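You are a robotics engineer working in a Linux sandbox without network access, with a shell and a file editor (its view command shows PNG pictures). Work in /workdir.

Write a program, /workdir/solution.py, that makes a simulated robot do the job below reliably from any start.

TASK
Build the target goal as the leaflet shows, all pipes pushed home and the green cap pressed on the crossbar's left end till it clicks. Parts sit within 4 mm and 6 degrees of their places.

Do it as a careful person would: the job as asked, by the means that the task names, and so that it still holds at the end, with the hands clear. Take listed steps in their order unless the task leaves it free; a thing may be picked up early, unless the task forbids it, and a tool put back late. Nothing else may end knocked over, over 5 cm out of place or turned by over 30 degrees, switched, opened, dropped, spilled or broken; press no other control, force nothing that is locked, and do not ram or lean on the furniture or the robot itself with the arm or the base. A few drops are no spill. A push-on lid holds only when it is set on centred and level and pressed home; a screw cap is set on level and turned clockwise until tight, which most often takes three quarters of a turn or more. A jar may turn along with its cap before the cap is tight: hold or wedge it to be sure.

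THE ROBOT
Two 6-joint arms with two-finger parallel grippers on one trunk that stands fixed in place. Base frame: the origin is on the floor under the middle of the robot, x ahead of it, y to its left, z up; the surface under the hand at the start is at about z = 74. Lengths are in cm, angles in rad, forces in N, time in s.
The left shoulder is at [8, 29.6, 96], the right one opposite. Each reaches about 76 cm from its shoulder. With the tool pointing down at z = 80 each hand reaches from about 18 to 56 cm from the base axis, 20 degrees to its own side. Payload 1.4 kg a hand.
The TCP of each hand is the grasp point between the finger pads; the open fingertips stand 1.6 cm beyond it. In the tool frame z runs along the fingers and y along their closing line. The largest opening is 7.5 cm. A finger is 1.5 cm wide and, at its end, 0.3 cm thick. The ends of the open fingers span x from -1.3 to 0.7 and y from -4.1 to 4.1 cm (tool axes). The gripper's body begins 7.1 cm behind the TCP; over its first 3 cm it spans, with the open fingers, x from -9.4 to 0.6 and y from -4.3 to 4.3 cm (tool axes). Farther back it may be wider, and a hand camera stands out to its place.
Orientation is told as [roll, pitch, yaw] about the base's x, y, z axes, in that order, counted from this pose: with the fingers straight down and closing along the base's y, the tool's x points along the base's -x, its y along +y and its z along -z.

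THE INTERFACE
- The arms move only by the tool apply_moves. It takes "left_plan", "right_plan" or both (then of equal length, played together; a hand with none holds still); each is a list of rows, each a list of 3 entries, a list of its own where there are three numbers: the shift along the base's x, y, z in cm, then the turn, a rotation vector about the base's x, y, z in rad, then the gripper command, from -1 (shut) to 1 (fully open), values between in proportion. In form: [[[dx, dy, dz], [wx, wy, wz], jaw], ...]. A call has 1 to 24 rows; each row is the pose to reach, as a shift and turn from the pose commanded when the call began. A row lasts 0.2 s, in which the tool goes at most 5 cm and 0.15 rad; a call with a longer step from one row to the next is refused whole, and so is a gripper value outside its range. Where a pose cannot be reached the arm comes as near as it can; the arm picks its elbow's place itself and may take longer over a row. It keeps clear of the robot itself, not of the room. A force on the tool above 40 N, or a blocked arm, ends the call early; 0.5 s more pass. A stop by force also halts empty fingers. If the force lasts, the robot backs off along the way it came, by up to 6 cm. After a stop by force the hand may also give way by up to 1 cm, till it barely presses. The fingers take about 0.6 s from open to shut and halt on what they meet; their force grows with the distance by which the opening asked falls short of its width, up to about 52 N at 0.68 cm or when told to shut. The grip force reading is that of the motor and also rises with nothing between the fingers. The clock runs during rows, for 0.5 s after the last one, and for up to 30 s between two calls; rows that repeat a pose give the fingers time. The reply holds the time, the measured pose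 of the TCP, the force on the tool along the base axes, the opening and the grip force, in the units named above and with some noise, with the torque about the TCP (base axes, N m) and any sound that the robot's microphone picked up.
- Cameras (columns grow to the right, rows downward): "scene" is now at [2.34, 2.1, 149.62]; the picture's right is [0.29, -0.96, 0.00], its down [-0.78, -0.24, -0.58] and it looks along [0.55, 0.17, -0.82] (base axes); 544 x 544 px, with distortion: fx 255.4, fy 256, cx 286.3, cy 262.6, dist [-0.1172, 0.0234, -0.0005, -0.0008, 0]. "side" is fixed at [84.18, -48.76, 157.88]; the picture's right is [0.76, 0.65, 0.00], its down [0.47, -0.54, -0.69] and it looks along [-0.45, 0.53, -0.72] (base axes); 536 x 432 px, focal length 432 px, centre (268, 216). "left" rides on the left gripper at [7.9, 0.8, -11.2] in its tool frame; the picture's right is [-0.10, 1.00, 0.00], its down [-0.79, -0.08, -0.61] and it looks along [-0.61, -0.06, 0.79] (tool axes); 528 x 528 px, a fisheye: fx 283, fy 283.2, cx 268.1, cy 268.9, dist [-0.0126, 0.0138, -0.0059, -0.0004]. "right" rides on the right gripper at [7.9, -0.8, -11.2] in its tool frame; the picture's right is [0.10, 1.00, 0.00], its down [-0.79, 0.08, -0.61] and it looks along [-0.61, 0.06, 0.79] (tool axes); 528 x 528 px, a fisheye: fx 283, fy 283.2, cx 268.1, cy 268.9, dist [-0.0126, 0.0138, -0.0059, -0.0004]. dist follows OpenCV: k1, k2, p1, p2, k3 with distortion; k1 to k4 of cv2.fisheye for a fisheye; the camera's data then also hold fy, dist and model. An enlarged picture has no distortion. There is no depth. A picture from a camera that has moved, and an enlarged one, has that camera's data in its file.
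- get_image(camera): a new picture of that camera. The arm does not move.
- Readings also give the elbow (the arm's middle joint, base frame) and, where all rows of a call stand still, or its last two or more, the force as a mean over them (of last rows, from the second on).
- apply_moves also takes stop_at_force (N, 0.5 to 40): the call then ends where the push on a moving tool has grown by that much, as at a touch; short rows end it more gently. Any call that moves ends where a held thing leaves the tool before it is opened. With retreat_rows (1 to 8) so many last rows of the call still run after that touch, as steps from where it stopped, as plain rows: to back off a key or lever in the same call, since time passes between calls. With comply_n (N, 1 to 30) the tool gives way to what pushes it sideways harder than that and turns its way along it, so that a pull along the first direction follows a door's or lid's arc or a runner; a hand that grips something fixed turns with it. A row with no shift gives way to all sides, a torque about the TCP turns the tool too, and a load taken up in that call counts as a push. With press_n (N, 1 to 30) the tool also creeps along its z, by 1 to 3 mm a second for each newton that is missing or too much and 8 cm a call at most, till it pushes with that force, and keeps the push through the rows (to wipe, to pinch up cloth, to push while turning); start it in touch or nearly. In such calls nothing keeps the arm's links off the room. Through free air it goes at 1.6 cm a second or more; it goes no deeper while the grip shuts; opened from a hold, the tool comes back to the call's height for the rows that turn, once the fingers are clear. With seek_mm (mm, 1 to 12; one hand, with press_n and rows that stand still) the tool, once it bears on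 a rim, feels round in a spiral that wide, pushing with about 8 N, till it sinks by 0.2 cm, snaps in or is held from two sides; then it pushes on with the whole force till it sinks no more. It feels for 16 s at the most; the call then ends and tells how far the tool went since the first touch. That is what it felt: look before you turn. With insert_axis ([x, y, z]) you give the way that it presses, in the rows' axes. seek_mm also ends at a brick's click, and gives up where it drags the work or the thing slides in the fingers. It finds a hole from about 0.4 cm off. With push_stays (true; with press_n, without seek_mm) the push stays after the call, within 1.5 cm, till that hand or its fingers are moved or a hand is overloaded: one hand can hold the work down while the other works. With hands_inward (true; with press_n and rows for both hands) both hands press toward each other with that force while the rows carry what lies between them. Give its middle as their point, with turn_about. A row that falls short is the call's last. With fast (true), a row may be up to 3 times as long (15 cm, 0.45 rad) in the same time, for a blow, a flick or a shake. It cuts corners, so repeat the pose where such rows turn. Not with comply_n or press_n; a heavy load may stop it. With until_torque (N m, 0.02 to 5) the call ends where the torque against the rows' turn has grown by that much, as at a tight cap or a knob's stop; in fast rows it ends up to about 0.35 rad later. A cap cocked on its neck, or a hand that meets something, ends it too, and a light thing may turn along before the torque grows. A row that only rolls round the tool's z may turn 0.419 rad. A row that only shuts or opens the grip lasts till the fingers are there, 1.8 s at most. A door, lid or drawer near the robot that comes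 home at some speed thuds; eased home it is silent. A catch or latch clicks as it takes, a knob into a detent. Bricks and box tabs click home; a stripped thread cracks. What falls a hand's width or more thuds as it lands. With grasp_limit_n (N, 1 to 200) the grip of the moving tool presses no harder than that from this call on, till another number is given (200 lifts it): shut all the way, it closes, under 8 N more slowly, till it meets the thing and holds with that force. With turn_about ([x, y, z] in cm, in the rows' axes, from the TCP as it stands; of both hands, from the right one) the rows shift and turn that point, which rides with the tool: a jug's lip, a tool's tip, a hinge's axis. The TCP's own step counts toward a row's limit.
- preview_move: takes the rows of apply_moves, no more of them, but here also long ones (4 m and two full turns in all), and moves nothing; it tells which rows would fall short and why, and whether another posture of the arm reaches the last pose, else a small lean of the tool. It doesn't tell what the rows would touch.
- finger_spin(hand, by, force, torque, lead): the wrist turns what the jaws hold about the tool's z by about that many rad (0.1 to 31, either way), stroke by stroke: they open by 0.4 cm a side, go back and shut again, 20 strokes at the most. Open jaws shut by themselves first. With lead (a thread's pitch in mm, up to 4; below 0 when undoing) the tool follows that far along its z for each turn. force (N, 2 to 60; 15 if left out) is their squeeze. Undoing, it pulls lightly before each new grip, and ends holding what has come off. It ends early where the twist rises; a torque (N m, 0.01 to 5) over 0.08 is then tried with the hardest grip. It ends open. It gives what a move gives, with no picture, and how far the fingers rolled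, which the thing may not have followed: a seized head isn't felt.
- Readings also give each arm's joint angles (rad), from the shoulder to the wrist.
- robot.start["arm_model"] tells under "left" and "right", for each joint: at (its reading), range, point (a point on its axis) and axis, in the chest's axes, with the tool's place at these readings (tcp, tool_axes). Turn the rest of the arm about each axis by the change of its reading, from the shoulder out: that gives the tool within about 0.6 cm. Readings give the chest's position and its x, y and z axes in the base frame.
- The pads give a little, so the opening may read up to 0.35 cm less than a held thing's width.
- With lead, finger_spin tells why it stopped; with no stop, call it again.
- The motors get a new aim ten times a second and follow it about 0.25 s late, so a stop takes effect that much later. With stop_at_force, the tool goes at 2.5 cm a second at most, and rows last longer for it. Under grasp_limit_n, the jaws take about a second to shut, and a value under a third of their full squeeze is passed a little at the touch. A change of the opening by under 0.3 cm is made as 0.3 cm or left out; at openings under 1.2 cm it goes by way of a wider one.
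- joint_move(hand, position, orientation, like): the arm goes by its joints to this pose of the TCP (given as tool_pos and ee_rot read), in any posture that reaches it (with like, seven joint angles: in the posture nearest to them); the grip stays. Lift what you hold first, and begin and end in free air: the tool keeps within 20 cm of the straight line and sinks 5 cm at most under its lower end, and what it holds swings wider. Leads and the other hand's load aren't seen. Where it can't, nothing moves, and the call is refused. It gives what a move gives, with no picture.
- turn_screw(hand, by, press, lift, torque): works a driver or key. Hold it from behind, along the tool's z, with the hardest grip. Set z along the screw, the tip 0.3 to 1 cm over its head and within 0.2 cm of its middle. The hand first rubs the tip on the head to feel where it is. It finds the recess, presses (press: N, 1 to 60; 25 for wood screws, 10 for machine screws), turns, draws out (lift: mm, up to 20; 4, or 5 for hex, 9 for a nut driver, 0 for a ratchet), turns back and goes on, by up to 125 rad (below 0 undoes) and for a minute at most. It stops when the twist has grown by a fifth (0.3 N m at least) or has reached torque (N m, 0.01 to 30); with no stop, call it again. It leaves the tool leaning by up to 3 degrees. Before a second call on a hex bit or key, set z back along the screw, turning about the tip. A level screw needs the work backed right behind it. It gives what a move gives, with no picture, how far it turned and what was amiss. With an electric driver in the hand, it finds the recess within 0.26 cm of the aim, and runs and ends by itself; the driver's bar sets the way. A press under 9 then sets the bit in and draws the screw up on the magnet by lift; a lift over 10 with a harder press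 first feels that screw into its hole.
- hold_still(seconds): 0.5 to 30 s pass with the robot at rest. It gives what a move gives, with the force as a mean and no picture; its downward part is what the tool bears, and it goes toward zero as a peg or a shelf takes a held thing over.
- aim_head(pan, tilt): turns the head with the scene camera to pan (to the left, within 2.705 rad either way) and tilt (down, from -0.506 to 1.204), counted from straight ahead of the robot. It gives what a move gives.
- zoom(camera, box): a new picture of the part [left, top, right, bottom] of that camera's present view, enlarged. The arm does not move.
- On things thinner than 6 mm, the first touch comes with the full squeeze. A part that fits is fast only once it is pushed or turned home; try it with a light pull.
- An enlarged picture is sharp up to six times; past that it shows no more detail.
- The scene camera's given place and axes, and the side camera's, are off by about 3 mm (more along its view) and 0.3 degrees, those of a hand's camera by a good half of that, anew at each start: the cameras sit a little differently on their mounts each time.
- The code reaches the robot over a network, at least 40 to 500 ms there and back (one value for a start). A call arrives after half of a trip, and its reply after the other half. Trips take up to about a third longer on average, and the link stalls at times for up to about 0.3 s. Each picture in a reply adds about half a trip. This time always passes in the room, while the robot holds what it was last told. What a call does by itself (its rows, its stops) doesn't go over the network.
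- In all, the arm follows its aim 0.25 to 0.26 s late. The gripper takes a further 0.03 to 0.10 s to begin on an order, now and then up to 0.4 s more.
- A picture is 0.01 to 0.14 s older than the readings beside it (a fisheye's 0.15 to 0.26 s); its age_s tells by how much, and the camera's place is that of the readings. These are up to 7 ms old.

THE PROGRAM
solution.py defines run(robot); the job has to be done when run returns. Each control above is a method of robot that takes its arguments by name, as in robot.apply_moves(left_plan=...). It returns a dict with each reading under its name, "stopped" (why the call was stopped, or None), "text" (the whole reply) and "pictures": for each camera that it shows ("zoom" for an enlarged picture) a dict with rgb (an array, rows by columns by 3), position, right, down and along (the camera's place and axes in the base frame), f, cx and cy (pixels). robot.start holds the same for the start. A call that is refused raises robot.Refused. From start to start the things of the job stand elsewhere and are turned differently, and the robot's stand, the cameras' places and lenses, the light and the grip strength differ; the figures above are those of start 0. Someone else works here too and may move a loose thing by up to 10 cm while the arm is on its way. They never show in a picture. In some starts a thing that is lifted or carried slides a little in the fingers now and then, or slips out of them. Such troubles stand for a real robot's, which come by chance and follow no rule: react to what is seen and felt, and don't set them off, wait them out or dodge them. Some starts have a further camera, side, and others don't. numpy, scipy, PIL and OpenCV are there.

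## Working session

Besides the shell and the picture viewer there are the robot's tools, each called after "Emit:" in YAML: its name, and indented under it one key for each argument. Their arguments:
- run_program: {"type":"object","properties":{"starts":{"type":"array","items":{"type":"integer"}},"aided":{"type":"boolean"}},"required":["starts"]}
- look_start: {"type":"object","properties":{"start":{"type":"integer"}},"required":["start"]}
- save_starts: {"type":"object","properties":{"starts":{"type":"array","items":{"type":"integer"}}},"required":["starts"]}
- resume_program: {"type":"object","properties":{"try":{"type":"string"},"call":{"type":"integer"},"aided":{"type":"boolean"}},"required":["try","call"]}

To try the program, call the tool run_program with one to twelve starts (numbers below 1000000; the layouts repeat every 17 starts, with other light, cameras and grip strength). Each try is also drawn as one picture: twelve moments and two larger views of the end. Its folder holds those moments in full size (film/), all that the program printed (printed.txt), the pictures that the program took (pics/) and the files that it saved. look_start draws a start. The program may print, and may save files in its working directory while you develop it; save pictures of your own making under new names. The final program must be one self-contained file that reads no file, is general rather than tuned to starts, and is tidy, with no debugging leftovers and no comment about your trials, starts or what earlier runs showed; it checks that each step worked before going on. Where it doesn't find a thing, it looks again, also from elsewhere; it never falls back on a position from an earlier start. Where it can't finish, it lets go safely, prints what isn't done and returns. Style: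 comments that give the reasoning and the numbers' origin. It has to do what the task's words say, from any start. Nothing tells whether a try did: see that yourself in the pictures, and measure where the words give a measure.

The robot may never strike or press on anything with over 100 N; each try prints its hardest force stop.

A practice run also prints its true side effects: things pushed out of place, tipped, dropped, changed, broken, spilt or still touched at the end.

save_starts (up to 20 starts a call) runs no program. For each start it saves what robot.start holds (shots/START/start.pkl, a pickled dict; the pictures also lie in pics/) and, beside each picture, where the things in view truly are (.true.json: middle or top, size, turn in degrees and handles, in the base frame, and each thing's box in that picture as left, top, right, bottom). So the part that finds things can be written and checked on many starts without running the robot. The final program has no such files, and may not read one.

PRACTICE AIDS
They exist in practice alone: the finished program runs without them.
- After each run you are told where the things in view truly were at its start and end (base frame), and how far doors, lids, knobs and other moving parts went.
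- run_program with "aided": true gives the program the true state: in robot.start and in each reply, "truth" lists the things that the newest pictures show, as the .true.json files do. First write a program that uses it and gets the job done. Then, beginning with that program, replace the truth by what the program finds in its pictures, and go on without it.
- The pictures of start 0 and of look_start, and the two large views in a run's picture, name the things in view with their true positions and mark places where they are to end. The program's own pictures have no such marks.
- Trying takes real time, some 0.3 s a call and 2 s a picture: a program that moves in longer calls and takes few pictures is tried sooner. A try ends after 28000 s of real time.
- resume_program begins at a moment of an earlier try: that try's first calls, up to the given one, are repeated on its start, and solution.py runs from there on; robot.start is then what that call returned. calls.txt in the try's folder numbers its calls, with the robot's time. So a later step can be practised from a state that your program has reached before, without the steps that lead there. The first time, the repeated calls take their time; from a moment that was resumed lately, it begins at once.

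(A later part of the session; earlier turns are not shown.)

```bash
cd /workdir && cat src/80_job.py
```

```text
# ======================================================================================
# Handling the parts.
# ======================================================================================

TRIES = 6                    # for each step
FIRM, LIGHT = 32, 4          # N for push fits (they take up to about 25) and for loose ones


class Seat:
    """Where a part belongs. It goes in along its own -z and takes `force` N to go home.

    `mouths` lists for each opening or pipe end that it meets: the host, the point of the host,
    and the point of the part that arrives there when `depth` cm are still to go. `play` is how
    far off it may arrive. `halfway` is a seat on its way in, where it rests for a new grasp."""

    def __init__(self, frame, mouths, depth, force, play, axes=np.eye(3), hands=("left", "right"), halfway=None):
        self.frame, self.axes, self.hands, self.halfway = frame, axes, hands, halfway
        self.depth, self.force, self.play = depth, force, play
        self.hosts, self.points, tips = zip(*mouths)
        self.tips = np.array(tips, float)
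        self.entry = depth + np.ptp(self.tips[:, 2])     # the way to go at the very first mouth

    @property
    def mouths(self):
        return np.array([apply(host.pose, point) for host, point in zip(self.hosts, self.points)])

    @property
    def pose(self):
        R, mouths = self.frame.pose[:3, :3] @ self.axes, self.mouths
        R = rot(swing(R @ (self.tips[-1] - self.tips[0]), mouths[-1] - mouths[0])) @ R
        return pose(mouths.mean(axis=0), R) @ shift(-self.tips.mean(axis=0) - self.depth * Z)

    @property
    def lift(self):
        return self.pose[:3, 2] * (self.entry + 2.5)

    def offset(self, part):
        """The part's shift and turn from its place, in the seat's axes."""
        T = inv(self.pose) @ part.pose
        return T[:3, 3], swing(Z, T[:3, 2]) if part.round else rotvec(T[:3, :3])

    def height(self, part):
        return self.offset(part)[0][2]

    def engages(self, part, lead=-0.2):
        """Whether the part is past the first mouth, or less than `lead` short of it."""
        place, tilt = self.offset(part)
        return part.known and -2 < place[2] < self.entry + lead and norm(place[:2]) < 3 and norm(tilt) < 0.2

    def bears(self, part):
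        """Whether the part is in far enough to be let go; a push fit grips after about 0.5 cm."""
        enough = self.depth - 0.7 if self.force == FIRM else 1.5
        return self.engages(part) and (self.halfway or self).height(part) < enough

    def in_line(self, part, height, aside=(0, 0)):
        """The part's pose when it is lined up and has this far to go."""
        goal = self.pose @ shift((*aside, height))
        if part.round:
            goal[:3, :3] = rot(swing(part.pose[:3, 2], goal[:3, 2])) @ part.pose[:3, :3]
        return goal


class Worker(Planner):
    seat = None              # the one that is being filled

    def review(self, view):
        """Checks in a view from the head that things are where they were."""
        for part, result in self.orient(view, self.known).items():
            if result.share <= FITS and part.parent is None and self.in_sight(view, part) > 0.6:
                if self.measure(part, ["scene"]).share <= FITS:
                    part.lose()

    def survey(self):
        """Looks over the whole table with the head's camera for whatever is missing."""
        for arm in self.arms:
            self.park(arm)
        tiles = [self.snap("scene", [(45, y, TRAY)], 35) for y in (38, 0, -38)]
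        for view in tiles:
            self.review(view)
        if not self.leaflet.known:       # its drawings could be taken for parts
            self.search(self.leaflet, [self.snap("scene")], 0.5)
        self.search_all(self.pieces, tiles)

    def overlook(self, arm, point, avoid):
        """Looks at a stretch of the table from a hand, which also teaches the arm's errors."""
        if self.face(arm, point, avoid, lowest=89):
            self.orient(self.snap(arm.name), self.known)
            if not all(part.known for part in self.pieces):
                distance = norm(point - arm.camera.pose[:3, 3])
                self.search_all(self.pieces, [self.snap(arm.name, [point], 0.48 * distance)])

    def find(self, parts):
        """Makes sure that these parts are known: looks from the head, then from the hands."""
        if not all(part.known for part in self.pieces):
            self.survey()
        spots = [np.array([x, y, TRAY]) for x in (30, 55) for y in (48, 24, 1, -1, -24, -48)]
        for part in parts:
            last = part.centre
            for spot in sorted(spots, key=lambda spot: norm(spot - last)):
                if not part.known:
                    arm = self.left if spot[1] > 0 else self.right
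                    self.park(self.other(arm))
                    self.overlook(arm, spot, spot - self.scene.pose[:3, 3])
            if not part.known:
                raise Setback(f"the {part.name} is nowhere to be seen")

    def check_grip(self, arm):
        """Measures how a part sits in the fingers, between which it may have slid or swung."""
        if not arm.holds():
            raise Setback(f"the {arm.part.name} has slipped out")
        arm.part.unsettle(0.5)
        self.locate([self.snap(arm.name)], arm.part)

    def measure(self, part, cameras):
        """Looks at the whole of a part, and returns its Fit."""
        part.unsettle(0.5)
        return self.locate([self.snap(name, apply(part.pose, part.skin), 3.5) for name in cameras], part)

    def reach(self, arm, part, grasp):
        """Brings the open fingers around a part."""
        part.tried.append(grasp.tool)
        arm.jaw = min(grasp.width + FINGER_ROOM, FULL_OPENING)
        self.travel(arm, arm.posture_for(backed(part.pose @ grasp.tool)))
        for attempt in range(5):
            if self.measure(part, [arm.name]).share < ABSENT and not (attempt or part.parent):
                part.lose()
                raise Setback(f"the {part.name} is not where it was")
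            tool = part.pose @ grasp.tool
            if part.parent is None:          # keep the fingertips off the table
                lowest = apply(tool, fingers_skin(round(arm.jaw, 1)))[:, 2].min()
                tool = shift(Z * max(self.floor(part) + 0.25 - lowest, 0)) @ tool
            distance, angle = gap(arm.hand.pose, tool)
            if distance < 0.12 + 0.06 * attempt and angle < 2 * DEG:
                return
            if not attempt and gap(arm.hand.pose, backed(tool))[0] > 0.5:
                self.glide(arm, backed(tool))
            self.glide(arm, tool, 1.0)
        if gap(arm.hand.pose, tool)[0] > 0.8:
            raise Setback(f"something keeps the fingers from the {part.name}")

    def close(self, arm, part, grasp):
        self.grip(arm, 0, part.kind.squeeze)
        arm.width, arm.anchor = grasp.width, arm.motors
        if not arm.holds():
            raise Setback(f"the fingers missed the {part.name}")
        part.attach(arm.hand)
        part.holder, arm.part = arm, part
        # The closing fingers centre the part and square it up between their pads.
        part.loosen((0.05, 0.3, 0.05), np.array([2, 0.7, 2]) * DEG, arm.hand.pose)
        marks = apply(grasp.tool, [(0, 0, 0), (3, 0, 0), (0, 0, 3)])
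        part.pin(marks * Z if part.round else marks, arm.hand, Y, 0, 0.06)
        part.as_grasped = part.value

    def let_go(self, arm):
        """Opens the fingers and draws the hand back."""
        part, arm.part = arm.part, None
        if part and part.holder is arm:
            part.holder = None
            part.attach(self.frame if part.fitted else None)
        self.grip(arm, arm.opening + FINGER_ROOM)
        self.glide(arm, backed(arm.hand.pose))

    def pick(self, part, arm, grasp, twin):
        self.park(self.other(arm))
        part.relabel(twin)
        self.reach(arm, part, grasp)
        self.close(arm, part, grasp)
        self.glide(arm, shift(self.lift(part)) @ arm.hand.pose, 0.8)
        self.check_grip(arm)

    def hand_over(self, part, posture, grasp, twin):
        giver, taker = part.holder, self.other(part.holder)
        self.park(taker)
        self.travel(giver, posture)
        part.relabel(twin)
        self.reach(taker, part, grasp)
        self.close(taker, part, grasp)
        self.let_go(giver)
        self.check_grip(taker)
        self.park(giver)

    def put(self, part, spot):
        arm = part.holder
        self.travel(arm, arm.posture_for(shift(3 * Z) @ spot @ inv(part.value)))
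        self.check_grip(arm)
        self.glide(arm, spot @ inv(part.value), 0.5)
        self.let_go(arm)

    def bring(self, part, seat):
        """Gets a part into a hand that can fit it."""
        for _ in range(8):
            action, *details = self.route(part, seat)
            if action == "fit":
                return part.relabel(inv(details[0]))
            {"pick": self.pick, "pass": self.hand_over, "put": self.put}[action](part, *details)
        raise Setback(f"no grasp of the {part.name} suits its place")

    def steer(self, part, goal, lever, slant):
        """Makes a small move of a held part. Each joint that moves adds its scatter, so only
        those are used that are worth it. A turn counts like the shift that it gives at `lever`;
        an error along the goal's z counts less, and `slant` skews that direction."""
        arm, T = part.holder, part.pose
        weights = np.diag([1, 1, 0.3, lever, lever, 0.5 if part.round else lever])
        weights[:2, 2] = -slant
        weights = weights @ np.kron(np.eye(2), goal[:3, :3].T)
        J = weights @ arm.twists(arm.q, T[:3, 3])
        miss = weights @ np.r_[goal[:3, 3] - T[:3, 3], rotvec(goal[:3, :3] @ T[:3, :3].T)]
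        options = []
        for used in itertools.product((0, 1), repeat=6):
            K = J * used
            step = np.linalg.solve(K.T @ K + 0.3 * np.eye(6), K.T @ miss)
            options.append((np.sum((miss - K @ step) ** 2) + np.sum((K * SCATTER) ** 2) / 2, tuple(step)))
        step = np.array(min(options[1:])[1])
        self.follow(arm, np.linspace(arm.q, arm.q + step, int(norm(step * LEVERS) / 0.4) + 2)[1:])

    def watch(self, part, seat, cameras):
        """Looks at a held part and the mouths of its seat; tells whether both were made out."""
        goal = [other for other in self.known if other.fitted]
        for other in goal[1:]:
            other.unsettle(0.3)
        stretch = np.outer((-2, np.clip(seat.height(part) - seat.depth + 1.5, 4, 7)), seat.pose[:3, 2])
        views = [self.snap(name, mouth + stretch, 2.5) for name, mouth in itertools.product(cameras, seat.mouths)]
        around = [item for view in views for item in self.orient(view, goal).items()]
        hosts = [item for item in around if item[0] in seat.hosts] or around     # the part may hide them
        result = overall(self.refit(views, [part], part.unsettle).values())
        return result.points and result.share > FITS and any(seen.share > FITS for _, seen in hosts)

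    @staticmethod
    def sweep(part, seat, force):
        """The bodies of an arm that has a part home, and where its command lies when it pushes.
        The robot refuses a command that would bring the arms together, even if it is only a push."""
        arm = part.holder
        home = arm.posture_for(seat.in_line(part, 0) @ inv(part.value))
        way, at = -seat.pose[:3, 2], seat.pose[:3, 3]
        strain = min(force, arm.strength(home, way, at)) * arm.strain(home, way, at)
        return [body for share in (0, 0.5, 1) for body in arm.bodies(home + share * strain)]

    def post_helper(self, part, seat, force):
        """Sends the other hand to watch the seat; returns the names of the cameras to use."""
        arm, helper, mouth = part.holder, self.other(part.holder), seat.mouths[0]
        if helper.part:
            return [arm.name, "scene"]
        if helper is self.right:
            mouth = seat.mouths[-1]
        if not self.face(helper, mouth, mouth - arm.camera.pose[:3, 3], self.sweep(part, seat, force)):
            self.park(helper)
            return [arm.name, "scene"]
        self.orient(self.snap(helper.name), self.known)
        return [arm.name, helper.name]

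    def enter(self, part, seat, cameras):
        """Lines a held part up just short of a mouth and puts it in."""
        arm = part.holder
        lever = max(4.0, norm(seat.tips, axis=1).max())
        pokes = 0
        for attempt in range(16):
            if not self.watch(part, seat, cameras):
                part.place(part.as_grasped, arm.hand)
                part.unsettle(2)
                if not self.watch(part, seat, cameras):
                    raise Setback(f"the {part.name} cannot be made out at its place")
            place, tilt = seat.offset(part)
            height = place[2] - seat.depth
            if height < -0.2 and norm(place[:2]) < 0.3:
                return
            # The surest way in is an arc of one shoulder joint alone, aimed through the mouth.
            arcs = arm.twists(arm.q, part.pose[:3, 3])[:3, :2].T @ seat.pose[:3, :3]
            arc = max(arcs, key=lambda way: abs(unit(way)[2]))
            slant = arc[:2] / arc[2] if norm(arc[:2]) < 0.8 * abs(arc[2]) else np.zeros(2)
            # If it keeps landing on the rim the pictures mislead, so it feels round in a spiral.
            aside = 0.08 * np.sqrt(max(pokes - 1, 0)) * rot(2.4 * pokes * Z)[:2, 0]
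            misses = (place + np.cross(tilt, seat.tips))[:, :2] - slant * height - aside
            ready = height < 0.8 and max(norm(misses, axis=1).max() / seat.play, norm(tilt) / (2 * DEG)) < 1 + attempt / 8
            aim = -0.6 if ready else max(0.35, height / 3)
            self.steer(part, seat.in_line(part, seat.depth + aim, slant * aim + aside), lever, slant)
            pokes += ready
            if ready and seat.force and seat.height(part) > seat.depth - 0.4:
                self.press(part, seat, LIGHT)
        raise Setback(f"the {part.name} does not go in")

    def press(self, part, seat, force):
        """Leans on a held part with a force along its seat, and keeps it in line."""
        arm = part.holder
        q = arm.posture_for(seat.in_line(part, seat.height(part)) @ inv(part.value))
        push, at = -force * seat.pose[:3, 2], part.pose[:3, 3]
        commands = {arm: arm.aim(arm.motors_for(q, arm.slack)) + arm.strain(q, push, at)}
        if backer := seat.hosts[0].holder:
            commands[backer] = backer.aim(backer.anchor) + backer.strain(backer.q, -push, at)
        self.send({a: [*np.linspace(a.command, goal, 4)[1:], goal, goal] for a, goal in commands.items()})

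    def slide(self, part, seat, until):
        """Moves a loosely fitting part along its seat, a short way at a time, unless it is stopped."""
        for _ in range(14):
            goal = np.clip(until, seat.height(part) - 3, seat.height(part) + 3)
            self.glide(part.holder, seat.in_line(part, goal) @ inv(part.value), 0.6)
            if goal == until or abs(seat.height(part) - goal) > 1:
                return

    def push_home(self, part, seat, least):
        """Raises the push whenever the part stops, till it stands at its full depth under well
        more than it took to move it, and eases off again."""
        way, at = seat.pose[:3, 2], seat.pose[:3, 3]
        strength = min(arm.strength(arm.q, way, at) for arm in self.arms if arm.part)
        force, moved_at, most = 4, 4, min(seat.force, strength)
        for _ in range(30):
            before = seat.height(part)
            self.press(part, seat, force)
            # At full strength the links bend by about 1.3 cm, which the readings take for depth.
            to_go = seat.height(part) + 1.3 * force / strength
            if self.clicked:
                break
            if before - seat.height(part) > 0.5 and before > -0.3:
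                moved_at = force
            elif force >= most or to_go < 0.3 and force >= max(moved_at + 8, least):
                break
            else:
                force = min(force + 4, most)
        self.press(part, seat, force / 4)
        self.press(part, seat, 0)

    def take_hold(self, part, arms, away, push, to_go=0.0):
        """Grips a part that is on the goal, ready to push it so far against the direction `away`."""
        obstacles, home = self.obstacles(skip=[part]), shift(-to_go * away) @ part.pose
        options = [(*self.stance(arm, part, grasp, home, (to_go + 0.5) * away, obstacles, push=push), arm, grasp)
                   for arm in arms for grasp in self.useful_grasps(part)]
        # A grasp near the outer end leaves the most room, also for the other hand.
        _, twin, arm, grasp = min(options, key=lambda o: o[0] - 0.1 * apply(home, o[3].tool[:3, 3] * Z) @ away)
        if twin is None:
            raise Setback(f"no hand can hold the {part.name}")
        self.park(self.other(arm))
        grasp = grasp._replace(tool=twin @ grasp.tool)
        self.reach(arm, part, grasp)
        self.close(arm, part, grasp)

    def inspect(self, part, seat, cameras):
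        """Checks that a part that has been let go sits in its place, well within 4 mm and 6 degrees."""
        part.loosen(0.1, 1 * DEG)
        if self.measure(part, cameras).share < ABSENT:
            part.lose()
            raise Setback(f"the {part.name} is not where it was put")
        place, tilt = seat.offset(part)
        # A target that has tipped against the side of its slot is worth one more try.
        most_tilt = 2.7 if "target" in part.name and not self.setbacks else 5
        if place[2] > 0.25 or norm(place[:2]) > 0.45 or norm(tilt) > most_tilt * DEG:
            raise Setback(f"the {part.name} is not home")

    def insert(self, part, seat):
        """Takes a part from wherever it is, perhaps half way in, as far into a seat as it goes freely.
        Returns the names of the cameras that show it there."""
        axis, host = seat.pose[:3, 2], seat.hosts[0]
        if not seat.engages(part):
            self.bring(part, seat)
        elif not part.holder:
            self.take_hold(part, [arm for arm in self.arms if arm.name in seat.hands], axis, seat.force, max(seat.height(part), 0))
        arm = part.holder
        # The crossbar slides freely in the tees, so the other hand holds it against the cap.
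        if host.name == "crossbar" and not host.holder:
            self.take_hold(host, [self.other(arm)], -axis, seat.force)
        if not seat.engages(part):
            if not host.holder:
                self.park(self.other(arm))
            # In a new posture the hand may be 2 cm off, so it stops farther out if it can.
            far, near = (arm.posture_for(shift(seat.lift + by * axis) @ seat.pose @ inv(part.value)) for by in (1.5, 0))
            self.travel(arm, far if arm.leeway(far) > 0.05 else near)
        for other in self.known:
            if other.parent is self.frame:
                other.unsettle()
        self.check_grip(arm)
        cameras = self.post_helper(part, seat, LIGHT)
        if seat.height(part) > seat.depth - 0.2:
            self.enter(part, seat, cameras)
        if seat.force < FIRM:
            self.slide(part, seat, 0)
        return cameras

    def install(self, part, seat):
        """Takes a part all the way home, and checks that it stays there."""
        if seat.halfway and not seat.engages(part):
            self.insert(part, seat.halfway)
            if not seat.bears(part):
                raise Setback(f"the {part.name} sticks")
            self.let_go(part.holder)
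        cameras = self.insert(part, seat)
        arm, helper, host = part.holder, self.other(part.holder), seat.hosts[0]
        if self.clearance(helper, helper.q[None], helper.jaw, self.sweep(part, seat, seat.force))[0, 0] < 1.8:
            cameras = self.post_helper(part, seat, seat.force)
        if seat.force:
            self.push_home(part, seat, FIRM if host.holder or self.setbacks else 0)
        arm.hand.loosen(0.1, 0.3 * DEG)
        self.measure(part, cameras)
        if seat.height(part) > 0.5 or host.holder and not self.clicked:
            raise Setback(f"the {part.name} does not go home")
        self.let_go(arm)
        self.inspect(part, seat, cameras)
        part.fitted = True
        part.attach(self.frame)
        if host.holder:
            self.let_go(host.holder)

    def lean(self, top):
        """How far the part on top of a post is from standing over the post's socket."""
        place = apply(inv(self.frame.pose), top.centre)
        return self.frame.pose[:3, :2] @ (place[:2] - np.sign(place[:2]) * (HALF_DEPTH, HALF_WIDTH))

    def gauge(self, top):
        """Looks at a post from two sides, and returns its lean."""
        goal, avoid = [part for part in self.known if part.fitted], X
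        for part in goal[1:]:
            part.loosen((0.15, 0.15, 0.02), 0.6 * DEG, shift(part.centre))
        for arm in sorted(self.arms, key=lambda arm: arm.side * (self.frame.centre - top.centre)[1]):
            point = top.centre - 6 * Z
            if self.face(arm, point, avoid, lowest=84):
                self.orient(self.snap(arm.name), goal)
                avoid = point - arm.camera.pose[:3, 3]
        return self.lean(top)

    def straighten(self, top):
        """A post can lean by 2 degrees in its socket and stays as it was last pushed, which may take
        its top over 4 mm from its place. It is eased back by a pull that grows till it moves."""
        for _ in range(2):
            if norm(self.gauge(top)) < 0.25:
                return
            self.take_hold(top, self.arms, Z, push=0)
            arm, pull = top.holder, np.zeros(3)
            for _ in range(25):
                if norm(self.lean(top)) > 0.06 and norm(pull) < 6:
                    pull -= 0.3 * unit(self.lean(top))
                    self.send({arm: [arm.aim(arm.anchor) + arm.strain(arm.q, pull, top.centre)] * 2})
            self.let_go(arm)

    def recover(self):
        """After a setback: notes what has slipped out, and gets both arms free to move."""
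        seat = self.seat
        for arm in self.arms:
            if arm.part:
                self.grip(arm, 0, arm.part.kind.squeeze)      # this also ends any push
        for arm in self.arms:
            part = arm.part
            if part and part.holder is arm and not part.fitted:
                if not arm.holds():
                    part.lose()
                    part.hints.append(seat.pose)
                elif not seat.bears(part):
                    if seat.engages(part, 2):
                        self.slide(part, seat, seat.entry + 2.5)
                    continue
            if arm.jaw == 0:
                self.let_go(arm)

    def persist(self, action, *details):
        """Carries out one step, trying again after each setback."""
        self.clicked = False
        for self.setbacks in range(TRIES):
            try:
                if self.setbacks:
                    self.recover()
                return action(*details)
            except (Setback, self.robot.Refused):
                if self.setbacks == TRIES - 1:
                    raise

    def add(self, name, seat):
        """Looks whether things have been moved, and fits the nearest part of that name."""
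        self.seat = seat
        like = [part for part in self.parts if part.name == name and not part.fitted]
        self.review(self.snap("scene", [part.centre for part in self.pieces], 10))
        self.find([self.frame] + like)
        self.install(min(like, key=lambda part: (not part.holder, norm(part.centre - seat.mouths[0]))), seat)

    def prepare(self):
        """Finds all parts, and lets each hand see them from two sides."""
        self.read(self.robot.aim_head(pan=0.0, tilt=1.0))
        self.snap("scene")
        self.find(self.pieces)
        for arm in self.arms:
            self.orient(self.snap(arm.name), self.known)
            for aside, avoid in ((0, X), (27, Y)):
                self.overlook(arm, self.frame.centre + arm.side * aside * Y + 3 * Z, avoid)
            self.park(arm)
        self.find(self.pieces)

    def fitted(self, name):
        """The parts of that name on the goal, from left to right."""
        return sorted((p for p in self.parts if p.name == name and p.fitted), key=lambda p: -p.centre[1])

    def steps(self):
        """The leaflet's steps in order: yields a part's name and its seat."""
        frame, fitted, origin = self.frame, self.fitted, np.zeros(3)

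        def sockets(name, x):
            for y in (HALF_WIDTH, -HALF_WIDTH):
                yield name, Seat(frame, [(frame, (x, y, SOCKET_TOP), origin)], SOCKET_TOP - SOCKET_FLOOR, FIRM, 0.08)

        def posts(name, host, length, depth, force, play):
            for pipe in fitted(host):
                yield name, Seat(frame, [(pipe, length * Z, origin)], depth, force, play)

        yield from sockets("short pipe", HALF_DEPTH)
        tops = [(pipe, SHORT * Z, y * Y) for pipe, y in zip(fitted("short pipe"), (HALF_WIDTH, -HALF_WIDTH))]
        yield "net", Seat(frame, tops, SOCKET_FLOOR + SHORT - SOCKET_TOP, LIGHT, 0.12)
        yield from posts("black cap", "short pipe", SHORT, CAP_DEPTH, FIRM, 0.08)
        # The tall target goes in last, as it would be in the way of the hand.
        for colour, y in (("yellow", SLOT_PITCH), ("orange", -SLOT_PITCH), ("blue", 0)):
            yield colour + " target", Seat(frame, [(frame, (SLOT_X, y, SLOT_TOP), origin)], SLOT_TOP - PLATE, 8, 0.06)
        yield from sockets("long pipe", -HALF_DEPTH)
        yield from posts("pad", "long pipe", LONG, SOCKET_FLOOR + LONG - SOCKET_TOP, LIGHT, 0.12)
        yield from posts("tee", "long pipe", LONG, TEE_DEPTH, FIRM, 0.08)
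        # No one grasp spans the crossbar's whole way, so it is let go where it balances in the right tee.
        # It is never pushed, as that would tip the posts.
        (left, right), mouth, along = fitted("tee"), (0, -TEE_HALF, TEE_AXIS), rot(X * np.pi / 2)
        halfway = Seat(frame, [(right, mouth, origin)], BAR_BALANCE + TEE_HALF, 0, 0.12, along, ["right"])
        barrels = [(left, mouth, origin), (right, mouth, 2 * HALF_WIDTH * Z)]
        yield "crossbar", Seat(frame, barrels, BAR_SHAFT - 2 * HALF_WIDTH, 0, 0.12, along, ["right"], halfway)
        yield "green cap", Seat(frame, [(fitted("crossbar")[0], origin, origin)], CAP_DEPTH, FIRM, 0.08, rot(-X * np.pi / 2), ["left"])

    def set_down(self, part):
        """Lays a held part on a free spot of the table, if need be just as it hangs in the hand."""
        arm, obstacles = part.holder, self.obstacles(skip=[part])
        held = Grasp(inv(part.value), arm.width, 0)
        hanging = [pose(R=tool_axes(0, pitch)) @ part.value for pitch in (0, 0.5)]
        self.park(self.other(arm))
        for rest in part.kind.rests + hanging:
            for spot in self.free_spots(part, rest):
                _, twin = self.stance(arm, part, held, spot, 3 * Z, obstacles, TABLE, 0.07)
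                if twin is not None:
                    return self.put(part, spot @ twin)
        raise Setback(f"no place to set the {part.name} down")

    def stand_back(self):
        """Empties both hands and draws them back."""
        self.recover()
        for arm in self.arms:
            if arm.part:
                self.set_down(arm.part)
        for arm in self.arms:
            self.park(arm)

    def missing(self):
        """The names of the parts that were never fitted, or that the head no longer sees on the goal."""
        view = self.snap("scene", [self.frame.centre + 8 * Z], 22)
        results = self.orient(view, self.known)
        gone = [part for part, result in results.items() if result.share < ABSENT and self.in_sight(view, part) > 0.6]
        return [part.name for part in self.pieces if not part.fitted or part in gone]


def run(robot):
    worker = Worker(robot)
    try:
        worker.persist(worker.prepare)
        for name, seat in worker.steps():
            worker.persist(worker.add, name, seat)
        for top in worker.fitted("black cap") + worker.fitted("tee"):
            worker.persist(worker.straighten, top)
    except (Setback, robot.Refused) as trouble:
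        print("Cannot go on:", trouble)
    try:
        worker.persist(worker.stand_back)
    except (Setback, robot.Refused) as trouble:
        print("The hands are not clear:", trouble)
    missing = worker.missing()
    print("Not fitted: " + ", ".join(missing) if missing else "The goal is built, and the green cap has clicked.")
```

```bash
cd /workdir && cat src/70_plan.py src/60_room.py
```

```text
# ======================================================================================
# Planning: clear paths, grasps, and the way of a part from hand to hand to its seat.
# ======================================================================================

CLUTTER = 77.0               # top of the trays' rims, cradles and holders
UNSEEN = box((15, 100), (-80, 80), (TABLE, 86.5))    # as high as the tallest part stands
STANDOFF = 4.5               # a hand comes straight in from this far, and leaves so
FINGER_ROOM = 1.8            # by this much the fingers are opened wider than a part
REGRASP = 3.0                # the cost of a change of grasp; an easy posture costs about 0.5
PARKED = np.array([-0.15, -0.6, 1.2, 1.2, np.pi / 2, 0])


def cheapest_path(costs, true_cost):
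    """The cheapest path from node 0 to node 1. The given costs are hopeful; an edge's true
    cost is only worked out once it lies on the best path."""
    checked = set()
    while True:
        total, before = dijkstra(costs, indices=0, return_predecessors=True)
        if np.isinf(total[1]):
            return None
        path = [1]
        while path[0] != 0:
            path.insert(0, int(before[path[0]]))
        fresh = [edge for edge in itertools.pairwise(path) if edge not in checked]
        if not fresh:
            return path
        for edge in fresh:
            checked.add(edge)
            costs[edge] = true_cost(*edge)
            if np.isinf(costs[edge]):
                break


@functools.lru_cache
def fingers_skin(opening):
    return skin_of(fingers_shape(opening), 1.8)


def backed(tool, by=STANDOFF):
    return tool @ shift(-by * Z)


class Planner(Room):
    def obstacles(self, skip=(), arms=()):
        """Parts at rest, the robot's body and the named arms with their loads, as (pose, solids)."""
        parts = [p for p in self.parts if p.known or p.hints]       # a lost part may still be there
        parts = [p for p in parts if p not in skip and (p.holder is None or p.holder in arms)]
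        fixed = ROBOT_BODY if self.known else ROBOT_BODY + [UNSEEN]
        return ([(p.pose, p.solids) for p in parts] + [(np.eye(4), fixed)] + self.stands
                + [body for arm in arms for body in arm.bodies()])

    def clearance(self, arm, q, opening, obstacles, load=None):
        """For each posture: the gap to the nearest obstacle (3 cm at most), the lowest height of fingers
        and load, and that of the rest. `load` gives the points of a held part in the tool frame."""
        tips = fingers_skin(round(opening, 1))
        tips = tips if load is None else np.vstack([tips, load])
        points = [apply(arm.tool_at(q), np.vstack([tips, arm.palm_skin]))]
        radii = [np.zeros(len(tips)), np.full(len(arm.palm_skin), 0.5)]
        for a, b, radius in arm.limbs(q):
            n = int(norm(b[0] - a[0]) / 4) + 2
            points.append(np.linspace(a, b, n, axis=1)[:, 1:])
            radii.append(np.full(n - 1, radius + 0.7))
        points, radii = np.concatenate(points, axis=1), np.concatenate(radii)
        # The wall on the left stands at least a hand's width beyond the parts.
        wall = max([50] + [p.centre[1] + 11 for p in self.known if p.holder is None])
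        gaps, heights = np.minimum(wall - points[..., 1] - radii, 3), points[..., 2] - radii
        low, high = (points - radii[:, None]).min(axis=(0, 1)), (points + radii[:, None]).max(axis=(0, 1))
        radii, squares = np.broadcast_to(radii, gaps.shape), np.sum(points ** 2, axis=2)
        for T, solids in obstacles:
            for solid in solids:
                centre, reach = apply(T, solid.centre), solid.reach + 3
                if norm(centre - np.clip(centre, low, high)) < reach:
                    near = squares - 2 * points @ centre + centre @ centre < (reach + radii) ** 2
                    if near.any():
                        distance = solid.distance(apply(inv(T), points[near])) - radii[near]
                        gaps[near] = np.minimum(gaps[near], distance)
        return np.c_[gaps.min(axis=1), heights[:, :len(tips)].min(axis=1), heights[:, len(tips):].min(axis=1)]

    def path(self, arm, goal, effort=4):
        """Postures, a row apart, that take an arm to a posture and are clear of everything."""
        obstacles = self.obstacles(arms=[self.other(arm)])
        load = apply(arm.part.value, arm.part.skin) if arm.part else None
        opening = arm.opening if arm.part else max(arm.opening, arm.jaw)
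        ends = np.array([arm.q, goal])
        at_ends = self.clearance(arm, ends, opening, obstacles, load)
        # The likely ways out from either end: backward, up, toward the shoulder or to its side.
        exits = arm.posture_for(np.array([
            shift(by) @ T for T in arm.tool_at(ends) for home in [unit((arm.base - T[:3, 3]) * (1, 1, 0))]
            for by in (-STANDOFF * T[:3, 2], 4 * Z, 14 * Z, 24 * Z, 14 * home + 2 * Z, 15 * arm.side * Y + 2 * Z)]))

        def clear(q, wanted):
            """Near the ends a path may be as tight as they are."""
            away = norm((q[:, None] - ends) * LEVERS, axis=2)
            needed = np.minimum((at_ends - 0.25 + min(wanted[0], 1) / 10 * away[..., None]).min(axis=1), wanted)
            return np.all(self.clearance(arm, q, opening, obstacles, load) >= needed, axis=1)

        # More and more random postures are tried as waypoints, with less and less room asked for.
        for count, wanted in ((0, (2.5, 81, 81)), (50, (2.2, 81, 80)), (120, (1.0, 79, 78)), (200, (0.2, 78, 77)))[:effort]:
            shares = np.clip(self.rng.uniform(-0.25, 1.25, (count, 1)), 0, 1)
            # Leaning the shoulder back or stretching the elbow lifts the hand.
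            stray = self.rng.normal((0, -0.15, -0.1, 0.1, 0, 0), (0.25, 0.25, 0.3, 0.35, 0.3, 0.4), (count, 6))
            nodes = ends[0] + shares * (ends[1] - ends[0]) + stray * self.rng.uniform(0.1, 1.3, (count, 1))
            nodes = np.vstack([ends, exits, nodes])
            nodes = nodes[(arm.leeway(nodes) > 0.04) & clear(nodes, wanted) | (np.arange(len(nodes)) < 2)]
            lengths = norm((nodes[:, None] - nodes) * LEVERS, axis=2) + 1

            def true_length(i, j):
                line = np.linspace(nodes[i], nodes[j], int(lengths[i, j] / 1.5) + 2)
                return lengths[i, j] if all(clear(q, wanted).all() for q in (line[1::4], line)) else np.inf

            if path := cheapest_path(lengths, true_length):
                marks = np.r_[0, np.cumsum(lengths[path[:-1], path[1:]])]
                shares = np.linspace(0, 1, int(marks[-1] / 3.2) + 4)[1:]
                eased = marks[-1] * (shares - 0.7 * np.sin(2 * np.pi * shares) / (2 * np.pi))
                eased = np.sort(np.r_[eased, marks[1:-1]])
                return np.array([np.interp(eased, marks, q) for q in nodes[path].T]).T
        return None

    def travel(self, arm, goal):
        postures = self.path(arm, goal)
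        if postures is None:
            raise Setback(f"no clear path for the {arm.name} arm")
        self.follow(arm, postures)

    def park(self, arm):
        """Raises an arm over its own shoulder, out of the way of the other and of the head's view."""
        if np.abs(arm.q - PARKED).max() > 0.1:
            self.travel(arm, PARKED)

    def stance(self, arm, part, grasp, T, lift, obstacles, floor=0.0, spare=0.14, push=0.0):
        """The cost of holding a part with a grasp at pose T, of moving it by `lift` from there and
        of pushing it the other way; and the twin of the pose that does it best."""
        tools = T @ part.kind.twins @ grasp.tool
        way = np.linspace(0 * lift, lift, int(norm(lift) / 4) + 2)
        q = arm.posture_for(np.stack([shift(by) @ tools for by in way] + [backed(tools)], 1))
        force = np.minimum(arm.strength(q[:, 0], -unit(lift), T[:3, 3]), push)
        strain = force[:, None] * arm.strain(q[:, 0], -unit(lift), T[:3, 3])
        pushing = q[:, 0] + strain
        leeway = np.minimum(arm.leeway(q).min(axis=1), arm.leeway(pushing) + 0.1)
        costs = (grasp.cost + 0.15 / np.maximum(leeway, 0.01) + 0.1 * np.abs(q[:, 0, 4] - np.pi / 2)
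                 + norm(strain, axis=1) + (push - force) ** 2 / 30)
        # The robot refuses a command that would take the hand into its body, even as a push.
        refused = distance_to(ROBOT_BODY, apply(arm.tool_at(pushing), arm.outline)).min(axis=1) < 1 + 7 * spare
        order = [k for k in np.argsort(costs) if leeway[k] > spare and not refused[k]]
        for some in (order[:4], order[4:]):
            if some:
                (gaps, tips, body), (shut_gaps, *_) = (
                    self.clearance(arm, q[some].reshape(-1, 6), opening, obstacles).reshape(len(some), -1, 3).min(axis=1).T
                    for opening in (grasp.width + FINGER_ROOM, grasp.width))
                total = costs[some] + 0.4 / np.maximum(gaps, 0.01) + np.maximum(floor + 0.3 - tips, 0)
                total += 3 * np.maximum(CLUTTER + 1 - body, 0) ** 2
                total[(gaps < 2 * spare) | (shut_gaps < spare - 0.14) | (tips < floor - 1.4 + 5 * spare) | (body < TABLE)] = np.inf
                if np.isfinite(total.min()):
                    return total.min(), part.kind.twins[some[total.argmin()]]
        return np.inf, None

    def meeting(self, giver, part, held, grasp, spare):
        """The cost of passing a part to the other hand, the giver's posture for it, and the twin
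        of the part to which the new grasp applies."""
        taker = self.other(giver)
        relative = inv(held.tool) @ part.kind.twins @ grasp.tool
        gaps = np.full(len(relative), 2.0)
        for arms, widths, poses in (((giver, taker), (held.width, grasp.width), relative),
                                    ((taker, giver), (grasp.width, held.width), inv(relative))):
            still, moving = (round(width + FINGER_ROOM, 1) for width in widths)
            points = np.vstack([fingers_skin(moving), arms[1].palm_skin])
            for by in (0, STANDOFF):
                live = gaps > 2 * spare
                distances = distance_to(arms[0].palm + fingers_shape(still), apply(backed(poses[live], by), points))
                gaps[live] = np.minimum(gaps[live], distances.min(axis=1))
        twins = np.flatnonzero(gaps > 2 * spare)
        offers = self.offers(giver)
        tools = giver.tool_at(offers)[:, None] @ relative[twins]
        q = taker.posture_for(np.stack([tools, backed(tools)], 2))
        leeway = np.minimum(taker.leeway(q).min(axis=2), giver.leeway(offers)[:, None])
        costs = 0.3 / np.maximum(leeway, 0.01) + 0.8 / gaps[twins] + (tools[..., 2, 3] - 90) / 30
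        obstacles, load = self.obstacles(skip=[part]), apply(inv(held.tool), part.skin)
        for flat in np.argsort(costs, axis=None)[:12]:
            i, k = np.unravel_index(flat, costs.shape)
            if leeway[i, k] < spare + 0.06:
                break
            if (self.clearance(giver, offers[i:i + 1], held.width, obstacles, load) < (2.5, 81, 81)).any():
                continue
            around = obstacles + giver.bodies(offers[i])[1:]
            if (self.clearance(taker, q[i, k], grasp.width + FINGER_ROOM, around) > (1.5, 80, 80)).all():
                if self.clearance(giver, offers[i:i + 1], held.width, taker.bodies(q[i, k, 0])[1:])[0, 0] > 1:
                    return costs[i, k], offers[i], part.kind.twins[twins[k]]
        return np.inf, None, None

    @functools.lru_cache
    def offers(self, arm):
        """Random easy postures that hold something out between the two shoulders."""
        rng = np.random.default_rng(1)
        places = rng.uniform((25, -10, 86), (46, 10, 112), (12000, 3))
        tools = pose(places, Rotation.from_quat(rng.normal(size=(len(places), 4))).as_matrix())
        q = arm.inverse(np.stack([tools, backed(tools)], 1))
        return q[arm.leeway(q).min(axis=1) > 0.25, 0][:500]

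    def useful_grasps(self, part):
        """The grasps in which only the fingers' pads meet the part. Those that have been tried on it
        cost more, so that no step goes wrong in the same way over and over."""
        result = []
        for grasp in part.kind.grasps:
            fingers = fingers_skin(round(grasp.width + FINGER_ROOM, 1))
            tools = np.array([backed(grasp.tool, by) for by in (0, 2, STANDOFF)])
            if (distance_to(part.solids, apply(tools, fingers)).min() > 0.3
                    and distance_to(self.left.palm, apply(inv(tools), part.skin)).min() > 0.8):
                tries = sum(tool is grasp.tool for tool in part.tried)
                result.append(grasp._replace(cost=grasp.cost + tries ** 2))
        return result

    def route(self, part, seat, margin=0.14):
        """The next move on the cheapest way of a part to its seat:
        ("pick", arm, grasp, twin), ("pass", posture, grasp, twin), ("put", pose) or ("fit", twin)."""
        holds = [(arm, grasp) for arm in self.arms for grasp in self.useful_grasps(part)]
        spots = self.free_spots(part, UPRIGHT) if part.reach < 6.2 and "target" not in part.name else []
        nodes = [part.holder and (part.holder, Grasp(inv(part.value), part.holder.width, 0)), None, *holds, *spots]
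        obstacles = self.obstacles(skip=[part])
        costs, moves = np.full((len(nodes),) * 2, np.inf), {}
        in_hand = [i for i, node in enumerate(nodes) if isinstance(node, tuple)]

        def spare(i):
            """A planned grasp needs more to spare than the present one, as it won't come out exactly."""
            return margin if i else margin / 2

        for i in in_hand:
            arm, grasp = nodes[i]
            if not part.holder:
                costs[0, i], twin = self.stance(arm, part, grasp, part.pose, self.lift(part), obstacles, self.floor(part), spare(0))
                moves[0, i] = "pick", arm, grasp, twin
            if arm.name in seat.hands:
                costs[i, 1], twin = self.stance(arm, part, grasp, seat.pose, seat.lift, obstacles, 0, spare(i), seat.force)
                moves[i, 1] = "fit", twin
            for j in in_hand:
                if j and nodes[j][0] is not arm:
                    costs[i, j] = REGRASP + 2 + nodes[j][1].cost
            for j, spot in enumerate(spots, 2 + len(holds)):
                cost, twin = self.stance(arm, part, grasp, spot, 3 * Z, obstacles, TABLE + 0.9, spare(i))
                if twin is not None:
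                    costs[i, j], costs[j, i] = cost + REGRASP, cost if i else np.inf
                    moves[i, j] = "put", spot @ twin

        def true_cost(i, j):
            if i in in_hand and j in in_hand:
                cost, posture, twin = self.meeting(nodes[i][0], part, nodes[i][1], nodes[j][1], spare(i))
                moves[i, j] = "pass", posture, nodes[j][1], twin
                return costs[i, j] + max(cost - 1.8, 0)
            return costs[i, j]

        path = cheapest_path(costs, true_cost)
        if path:
            return moves[0, path[1]]
        if margin < 0.1:
            raise Setback(f"no way to bring the {part.name} to its place")
        return self.route(part, seat, 0.05)

    @staticmethod
    def lift(part):
        """How a part is lifted clear of its pegs, holder or cradles."""
        return Z * (8 if part.name == "net" else 4.5)

    @staticmethod
    def floor(part):
        """The height of the table or tray on which a part lies."""
        return min(apply(part.pose, part.skin)[:, 2].min(), TRAY)

    def free_spots(self, part, rest):
        """Poses on the bare table in front of the frame where a part can be set down."""
        points = apply(rest, part.skin)
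        rest = shift((*-apply(rest, part.middle)[:2], TABLE - points[:, 2].min())) @ rest
        yaws = (0,) if part.round and abs(rest[2, 2]) > 0.5 else (-45, 0, 45, 90)
        for x, y in itertools.product((-14, -17, -11), (0, 4, -4)):
            spots = [pose((*self.frame.centre[:2] + (x, y), 0), rot(Z * yaw * DEG)) @ rest for yaw in yaws]
            spots = [spot for spot in spots if all(distance_to(solids, apply(inv(T) @ spot, part.skin)).min() > 2
                                                   for T, solids in self.obstacles(skip=[part]))]
            if spots:
                return spots
        return []

    def face(self, arm, point, avoid, also=(), lowest=80):
        """Takes an arm to where its camera sees a point well, if possible from a direction across
        `avoid`, clear of `also` too and above the height `lowest`. Tells whether it could."""
        yaw, dip, distance, up, aside, roll = np.array(list(itertools.product(
            np.arange(-150, 151, 15) * DEG, np.array([12, 25, 40, 60]) * DEG, (19, 25, 33, 44),
            (-0.3, 0.05), (-0.45, 0, 0.45), (-1.2, 0, 1.2)))).T
        # The line of sight passes the fingertips on the camera's side, so they hide nothing.
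        sights = tool_axes(yaw, np.pi / 2 - dip)
        R = sights @ spin(Z, roll) @ spin(-Y, up) @ spin(X, aside)
        eyes = point - distance[:, None] * sights[..., 2]
        q = arm.posture_for(pose(eyes - R @ arm.camera.value[:3, 3], R))
        leeway = arm.leeway(q)
        costs = distance / 25 + 0.1 / np.maximum(leeway, 0.01) + np.abs(dip - 0.4) + 0.3 * np.abs(aside)
        costs += 2.5 * (sights[..., 2] @ unit(avoid)) ** 2
        costs += self.setbacks * np.cos(2 * yaw + 4 * dip + self.rng.uniform(0, 7)) / 4     # try elsewhere
        obstacles = self.obstacles(arms=[self.other(arm)])
        order = [k for k in np.argsort(costs) if leeway[k] > 0.12]
        cut_off = []
        for some in (order[k:k + 30] for k in range(0, len(order), 30)):
            for k, room in zip(some, self.clearance(arm, q[some], arm.jaw, [*obstacles, *also])):
                # The point lies within a part, so test the sight of places just in front of it.
                marks = point + np.array([(0, 0, -3.5), (1, 1.3, -3.5), (1, -1.3, -3.5), (-1.5, 0, -3.5)]) @ sights[k].T
                if (len(cut_off) > 4 or any(norm(eyes[k] - eye) < 12 for eye in cut_off) or (room < (2.4, lowest, lowest)).any()
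                        or hidden(marks, eyes[k], [(*obstacle, 0.2) for obstacle in obstacles]).any()):
                    continue
                postures = self.path(arm, q[k], effort=2)
                if postures is not None:
                    self.follow(arm, postures)
                    return True
                cut_off.append(eyes[k])
        return False


# ======================================================================================
# The room: where things are, as the cameras tell it.
# ======================================================================================

ROBOT_BODY = [box((-20, 16.5), (-46, 46), (0, 88)), Tube((0, 0, 80), (0, 0, 160), 4)]   # platform, mast
PLACES = np.array(list(itertools.product(range(14, 96), range(-72, 73), [0.0])))    # all within reach


class Room(Rig):
    def __init__(self, robot):
        super().__init__(robot)
        pictures = robot.start["pictures"]
        self.rng = np.random.default_rng(0)
        self.head = Node(self.belief, camera_pose(pictures["scene"]), np.zeros(6))
        self.scene = Node(self.belief, np.eye(4), sigmas((0.3, 0.3, 0.5), 0.3 * DEG), self.head)
        self.cameras = {"scene": self.scene, "left": self.left.camera, "right": self.right.camera}
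        self.lenses = {name: Lens(pictures[name]) for name in self.cameras}
        self.balances = {name: white_balance(pictures[name]) for name in self.cameras}
        self.parts = [Part(self.belief, name, kind) for name, kind in kit()]
        self.leaflet, *self.pieces = self.parts
        self.frame = self.pieces[0]
        self.frame.fitted = True
        self.supports = {}       # each part's cradles or holder, which stay when it is taken

    @property
    def known(self):
        return [part for part in self.parts if part.known and (self.frame.known or not part.fitted)]

    @property
    def stands(self):
        return [stand for stands in self.supports.values() for stand in stands]

    def blockers(self, camera):
        """All that can hide something from a camera: (owner, pose, solids, growth)."""
        result = [(part, part.pose, part.solids, 0.03) for part in self.known]
        result += [(None, *fixed, 0) for fixed in self.stands + [(np.eye(4), ROBOT_BODY[:1])]]
        for arm in self.arms:
            gripper, limbs = arm.bodies()
            result += [(arm, *gripper, 0.3), (arm, *limbs, 0.5)]
            if camera is arm.camera:     # a camera doesn't hide anything from itself
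                result[-2] = arm, gripper[0], gripper[1][:3] + gripper[1][5:], 0.25
        return result

    def snap(self, name, points=None, margin=1.0):
        """A new view from a camera, enlarged to the points and so many cm around them."""
        camera, lens = self.cameras[name], self.lenses[name]
        half = np.inf
        if points is not None:
            local = apply(inv(camera.pose), points)
            uv = lens.project(local)
            inside = lens.shows(uv)
            if inside.any():
                low, high = uv[inside].min(axis=0), uv[inside].max(axis=0)
                half = (high - low).max() / 2 + margin * lens.f[0] / norm(local, axis=1).mean()
        if half > 0.27 * lens.size[0]:
            picture = self.robot.get_image(camera=name)["pictures"][name]
        else:
            half = int(max(half, lens.size[0] / 12))     # sharp up to six times
            u, v = np.clip((low + high) / 2, half, lens.size - half).astype(int).tolist()
            picture = self.robot.zoom(camera=name, box=[u - half, v - half, u + half, v + half])["pictures"]["zoom"]
        if name == "scene":
            self.head.value = camera_pose(picture)
        return View(picture, camera, self.balances[name])

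    def study(self, views, parts):
        """Fits parts to views taken from where the cameras now are; returns each one's Fit."""
        parts = [p for p in parts if any(v.shows(v.pixels(apply(p.pose, p.skin))).any() for v in views)]
        return fit(self.belief, views, parts, self.blockers, self.rng)

    def visible(self, camera, points, ignore=()):
        """Which points nothing hides from a camera."""
        return ~hidden(points, camera.pose[:3, 3], [b[1:] for b in self.blockers(camera) if b[0] not in ignore])

    def in_sight(self, view, part):
        """The share of a part that a view shows."""
        points = apply(part.pose, part.skin)
        return np.mean(view.shows(view.pixels(points)) & self.visible(view.camera, points, [part]))

    def refit(self, views, parts, unsettle):
        """As study(), but a fit can lock on to the wrong edges, and things do shift. So it supposes
        in turn hardly any shift, a common one and a big one, and keeps what suits best."""
        saved, trials = self.belief.save(), []
        for scale, handicap, enough in ((0.15, 0, 1.15), (1, 0.02, 0.8), (6, 0.2, 0)):
            self.belief.restore(saved)
            unsettle(scale)
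            results = self.study(views, parts)
            share, worst, _ = overall(results.values())
            trials.append((share + worst / 2 - handicap, self.belief.save(), results))
            score, state, results = max(trials, key=first)
            if score > enough or not results:
                break
        self.belief.restore(state)
        return results

    def orient(self, view, parts):
        """Finds where a camera is among parts that rest, allowing for a nudge to the frame."""
        def unsettle(scale):
            self.frame.loosen(np.array([0.15, 0.15, 0.01]) * scale, Z * 0.6 * DEG * scale)
            if view.camera is not self.scene:
                view.camera.parent.loosen(WANDER[:3] * scale, WANDER[3:] * scale)

        return self.refit([view], parts, unsettle)

    def locate(self, views, part):
        """Measures where a part is among others; returns the Fit of the part."""
        for view in views:
            self.orient(view, [other for other in self.known if other is not part])
        return overall(self.refit(views, [part], part.unsettle).values())

    def guesses(self, view, part, rest):
        """Tries a part that rests this way at all places that show its colour, and at all turns.
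        Returns the poses that suit a view best, each with its cost."""
        lying = abs(rest[2, 2]) < 0.5
        floor = (TABLE + TRAY) / 2 if part.kind.grasps else TABLE
        height = CRADLE if part.is_pipe and lying else floor - apply(rest, part.skin)[:, 2].min()
        pivot = apply(rest, part.solids[0].centre)
        rest, marks = shift((*-pivot[:2], height)) @ rest, PLACES + Z * (pivot[2] + height)
        uv = view.pixels(marks)
        keep = view.shows(uv)
        if not keep.any():
            return []
        scale = view.f[0] / norm(marks[keep].mean(axis=0) - view.eye)     # pixels per cm
        coloured = cv2.dilate(view.colour(part.colour), np.ones((int(1.5 * scale) + 1,) * 2))
        keep &= coloured.ravel()[view.index(uv)] > 0.5
        places = PLACES[keep][self.visible(view.camera, marks[keep])]
        # Within a cell of 20 cm, the outline looks much the same everywhere.
        cells = [places[(places // 20 == cell).all(axis=1)] for cell in np.unique(places // 20, axis=0)]
        middle = PLACES[np.argmin(norm(uv - view.size / 2, axis=1))]
        radius = norm(apply(rest, part.skin)[:, :2], axis=1).max()
        turns = 1 if part.round and not lying else int(6 + 3 * radius) * 2 + 1
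        trials = []
        for T in pose(R=spin(Z, np.arange(turns) * 2 * np.pi / turns)) @ rest:
            edges = Edges(view, part, T=shift(middle) @ T, spacing=scale * part.reach / 12)
            pick = self.rng.permutation(np.flatnonzero(edges.outline))[:60]
            if len(pick):
                trials += [trial for cell in cells for trial in best_places(edges, pick, T, cell, scale)]
        best = []
        for cost, T in sorted(trials, key=first)[:400]:
            gaps = (gap(B @ shift(part.middle), T @ shift(part.middle)) for _, B in best)
            if len(best) < 6 and not any(distance < 2.5 and angle < 1.2 for distance, angle in gaps):
                best.append((cost, T))
        return best

    def suppose(self, part, T, view):
        """Puts a part near a pose and fits it to a view; returns how convincing that is, 0 to 1."""
        part.place(inv(view.camera.pose) @ T, view.camera)     # a guess shares its camera's errors
        part.attach(None)
        part.loosen((0.6, 0.6, 3), (0.3, 0.3, 0.6 / part.reach), shift(part.centre))
        # The frame stands on the table, a part there or on a tray, and a lost one on anything.
        height, tilt = (0.9 if part.hints else 0.3, 0.01) if part.kind.grasps else (0.08, 1e-4)
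        motion = adjoint(shift(-part.centre)) @ part.motion()
        self.belief.observe(motion[2:5], np.zeros(3), (height, tilt, tilt))
        part.known = True
        if part.hints and part.kind.grasps:      # it may lie aslant
            results = self.refit([view], [part], lambda k: part.loosen(0, k * DEG * (X + Y), shift(part.centre)))
        else:
            self.note_support(part)
            results = self.study([view], [part])
        result = results.get(part, Fit(0, 0, 0))
        edges = Edges(view, part, [b[1:] for b in self.blockers(view.camera) if b[0] is not part], spacing=3)
        rim = edges.outline
        others = [p for p in self.known if p is not part and not (p.fitted and part.hints)]
        if result.share <= FITS or rim.sum() < 10 or any(part.pierces(p) or p.pierces(part) for p in others):
            return 0
        contrast = edges.contrast(edges.uv[None, rim], 3, rim)[0]
        seen = self.in_sight(view, part)
        return (np.mean([*result[:2], contrast.mean(), worst_side(contrast, edges.normal[rim])])
                * min(0.4 + seen, 0.85 + 0.15 * seen))

    def search(self, part, views, least):
        """Looks for a part in some views, and marks it as known if it scores at least so much."""
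        rests = part.kind.rests if part.hints else part.kind.rests[:1]
        guesses = sorted([(*guess, view) for view in views for rest in rests
                          for guess in self.guesses(view, part, rest)], key=first)
        guesses = guesses[:9] + [(0, T, view) for T in part.hints for view in views]
        if part.name == "crossbar":
            guesses += [(0, T @ turn(Y * np.pi, part.middle), view) for _, T, view in guesses[:2]]
        saved, supports, trials = self.belief.save(), self.supports.copy(), []
        for _, T, view in guesses:
            score = self.suppose(part, T, view)
            far = min((norm(T[:3, 3] - hint[:3, 3]) for hint in part.hints), default=0)
            trials.append((score - min(far / 400, 0.1), part.pose, view))
            self.belief.restore(saved)
            part.known, self.supports = False, supports.copy()
        score, *best = max(trials, key=first, default=[0])
        part.known = score > least and self.suppose(part, *best) > 0

    def search_all(self, parts, views):
        """Clear finds are taken first, so that a short pipe isn't seen in a piece of a longer one."""
        for least, part in itertools.product((0.58, 0.35), parts):
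            if not part.known:
                self.search(part, views, least)

    def note_support(self, part):
        """Cradles and holders look just like the tray, so their places follow from the parts'."""
        T = part.pose
        if "target" in part.name:
            self.supports[part] = [(pose(T[:3, 3] * (1, 1, 0), rot(Z * heading(T[:3, 0]))), holder_shape())]
        elif part.is_pipe:
            inset = 4.2 if part.name == "crossbar" else 2.0
            self.supports[part] = [(pose(apply(T, Z * at) * (1, 1, 0), rot(Z * heading(T[:3, 2]))), cradle_shape())
                                   for at in (inset, 2 * part.middle[2] - inset)]
```

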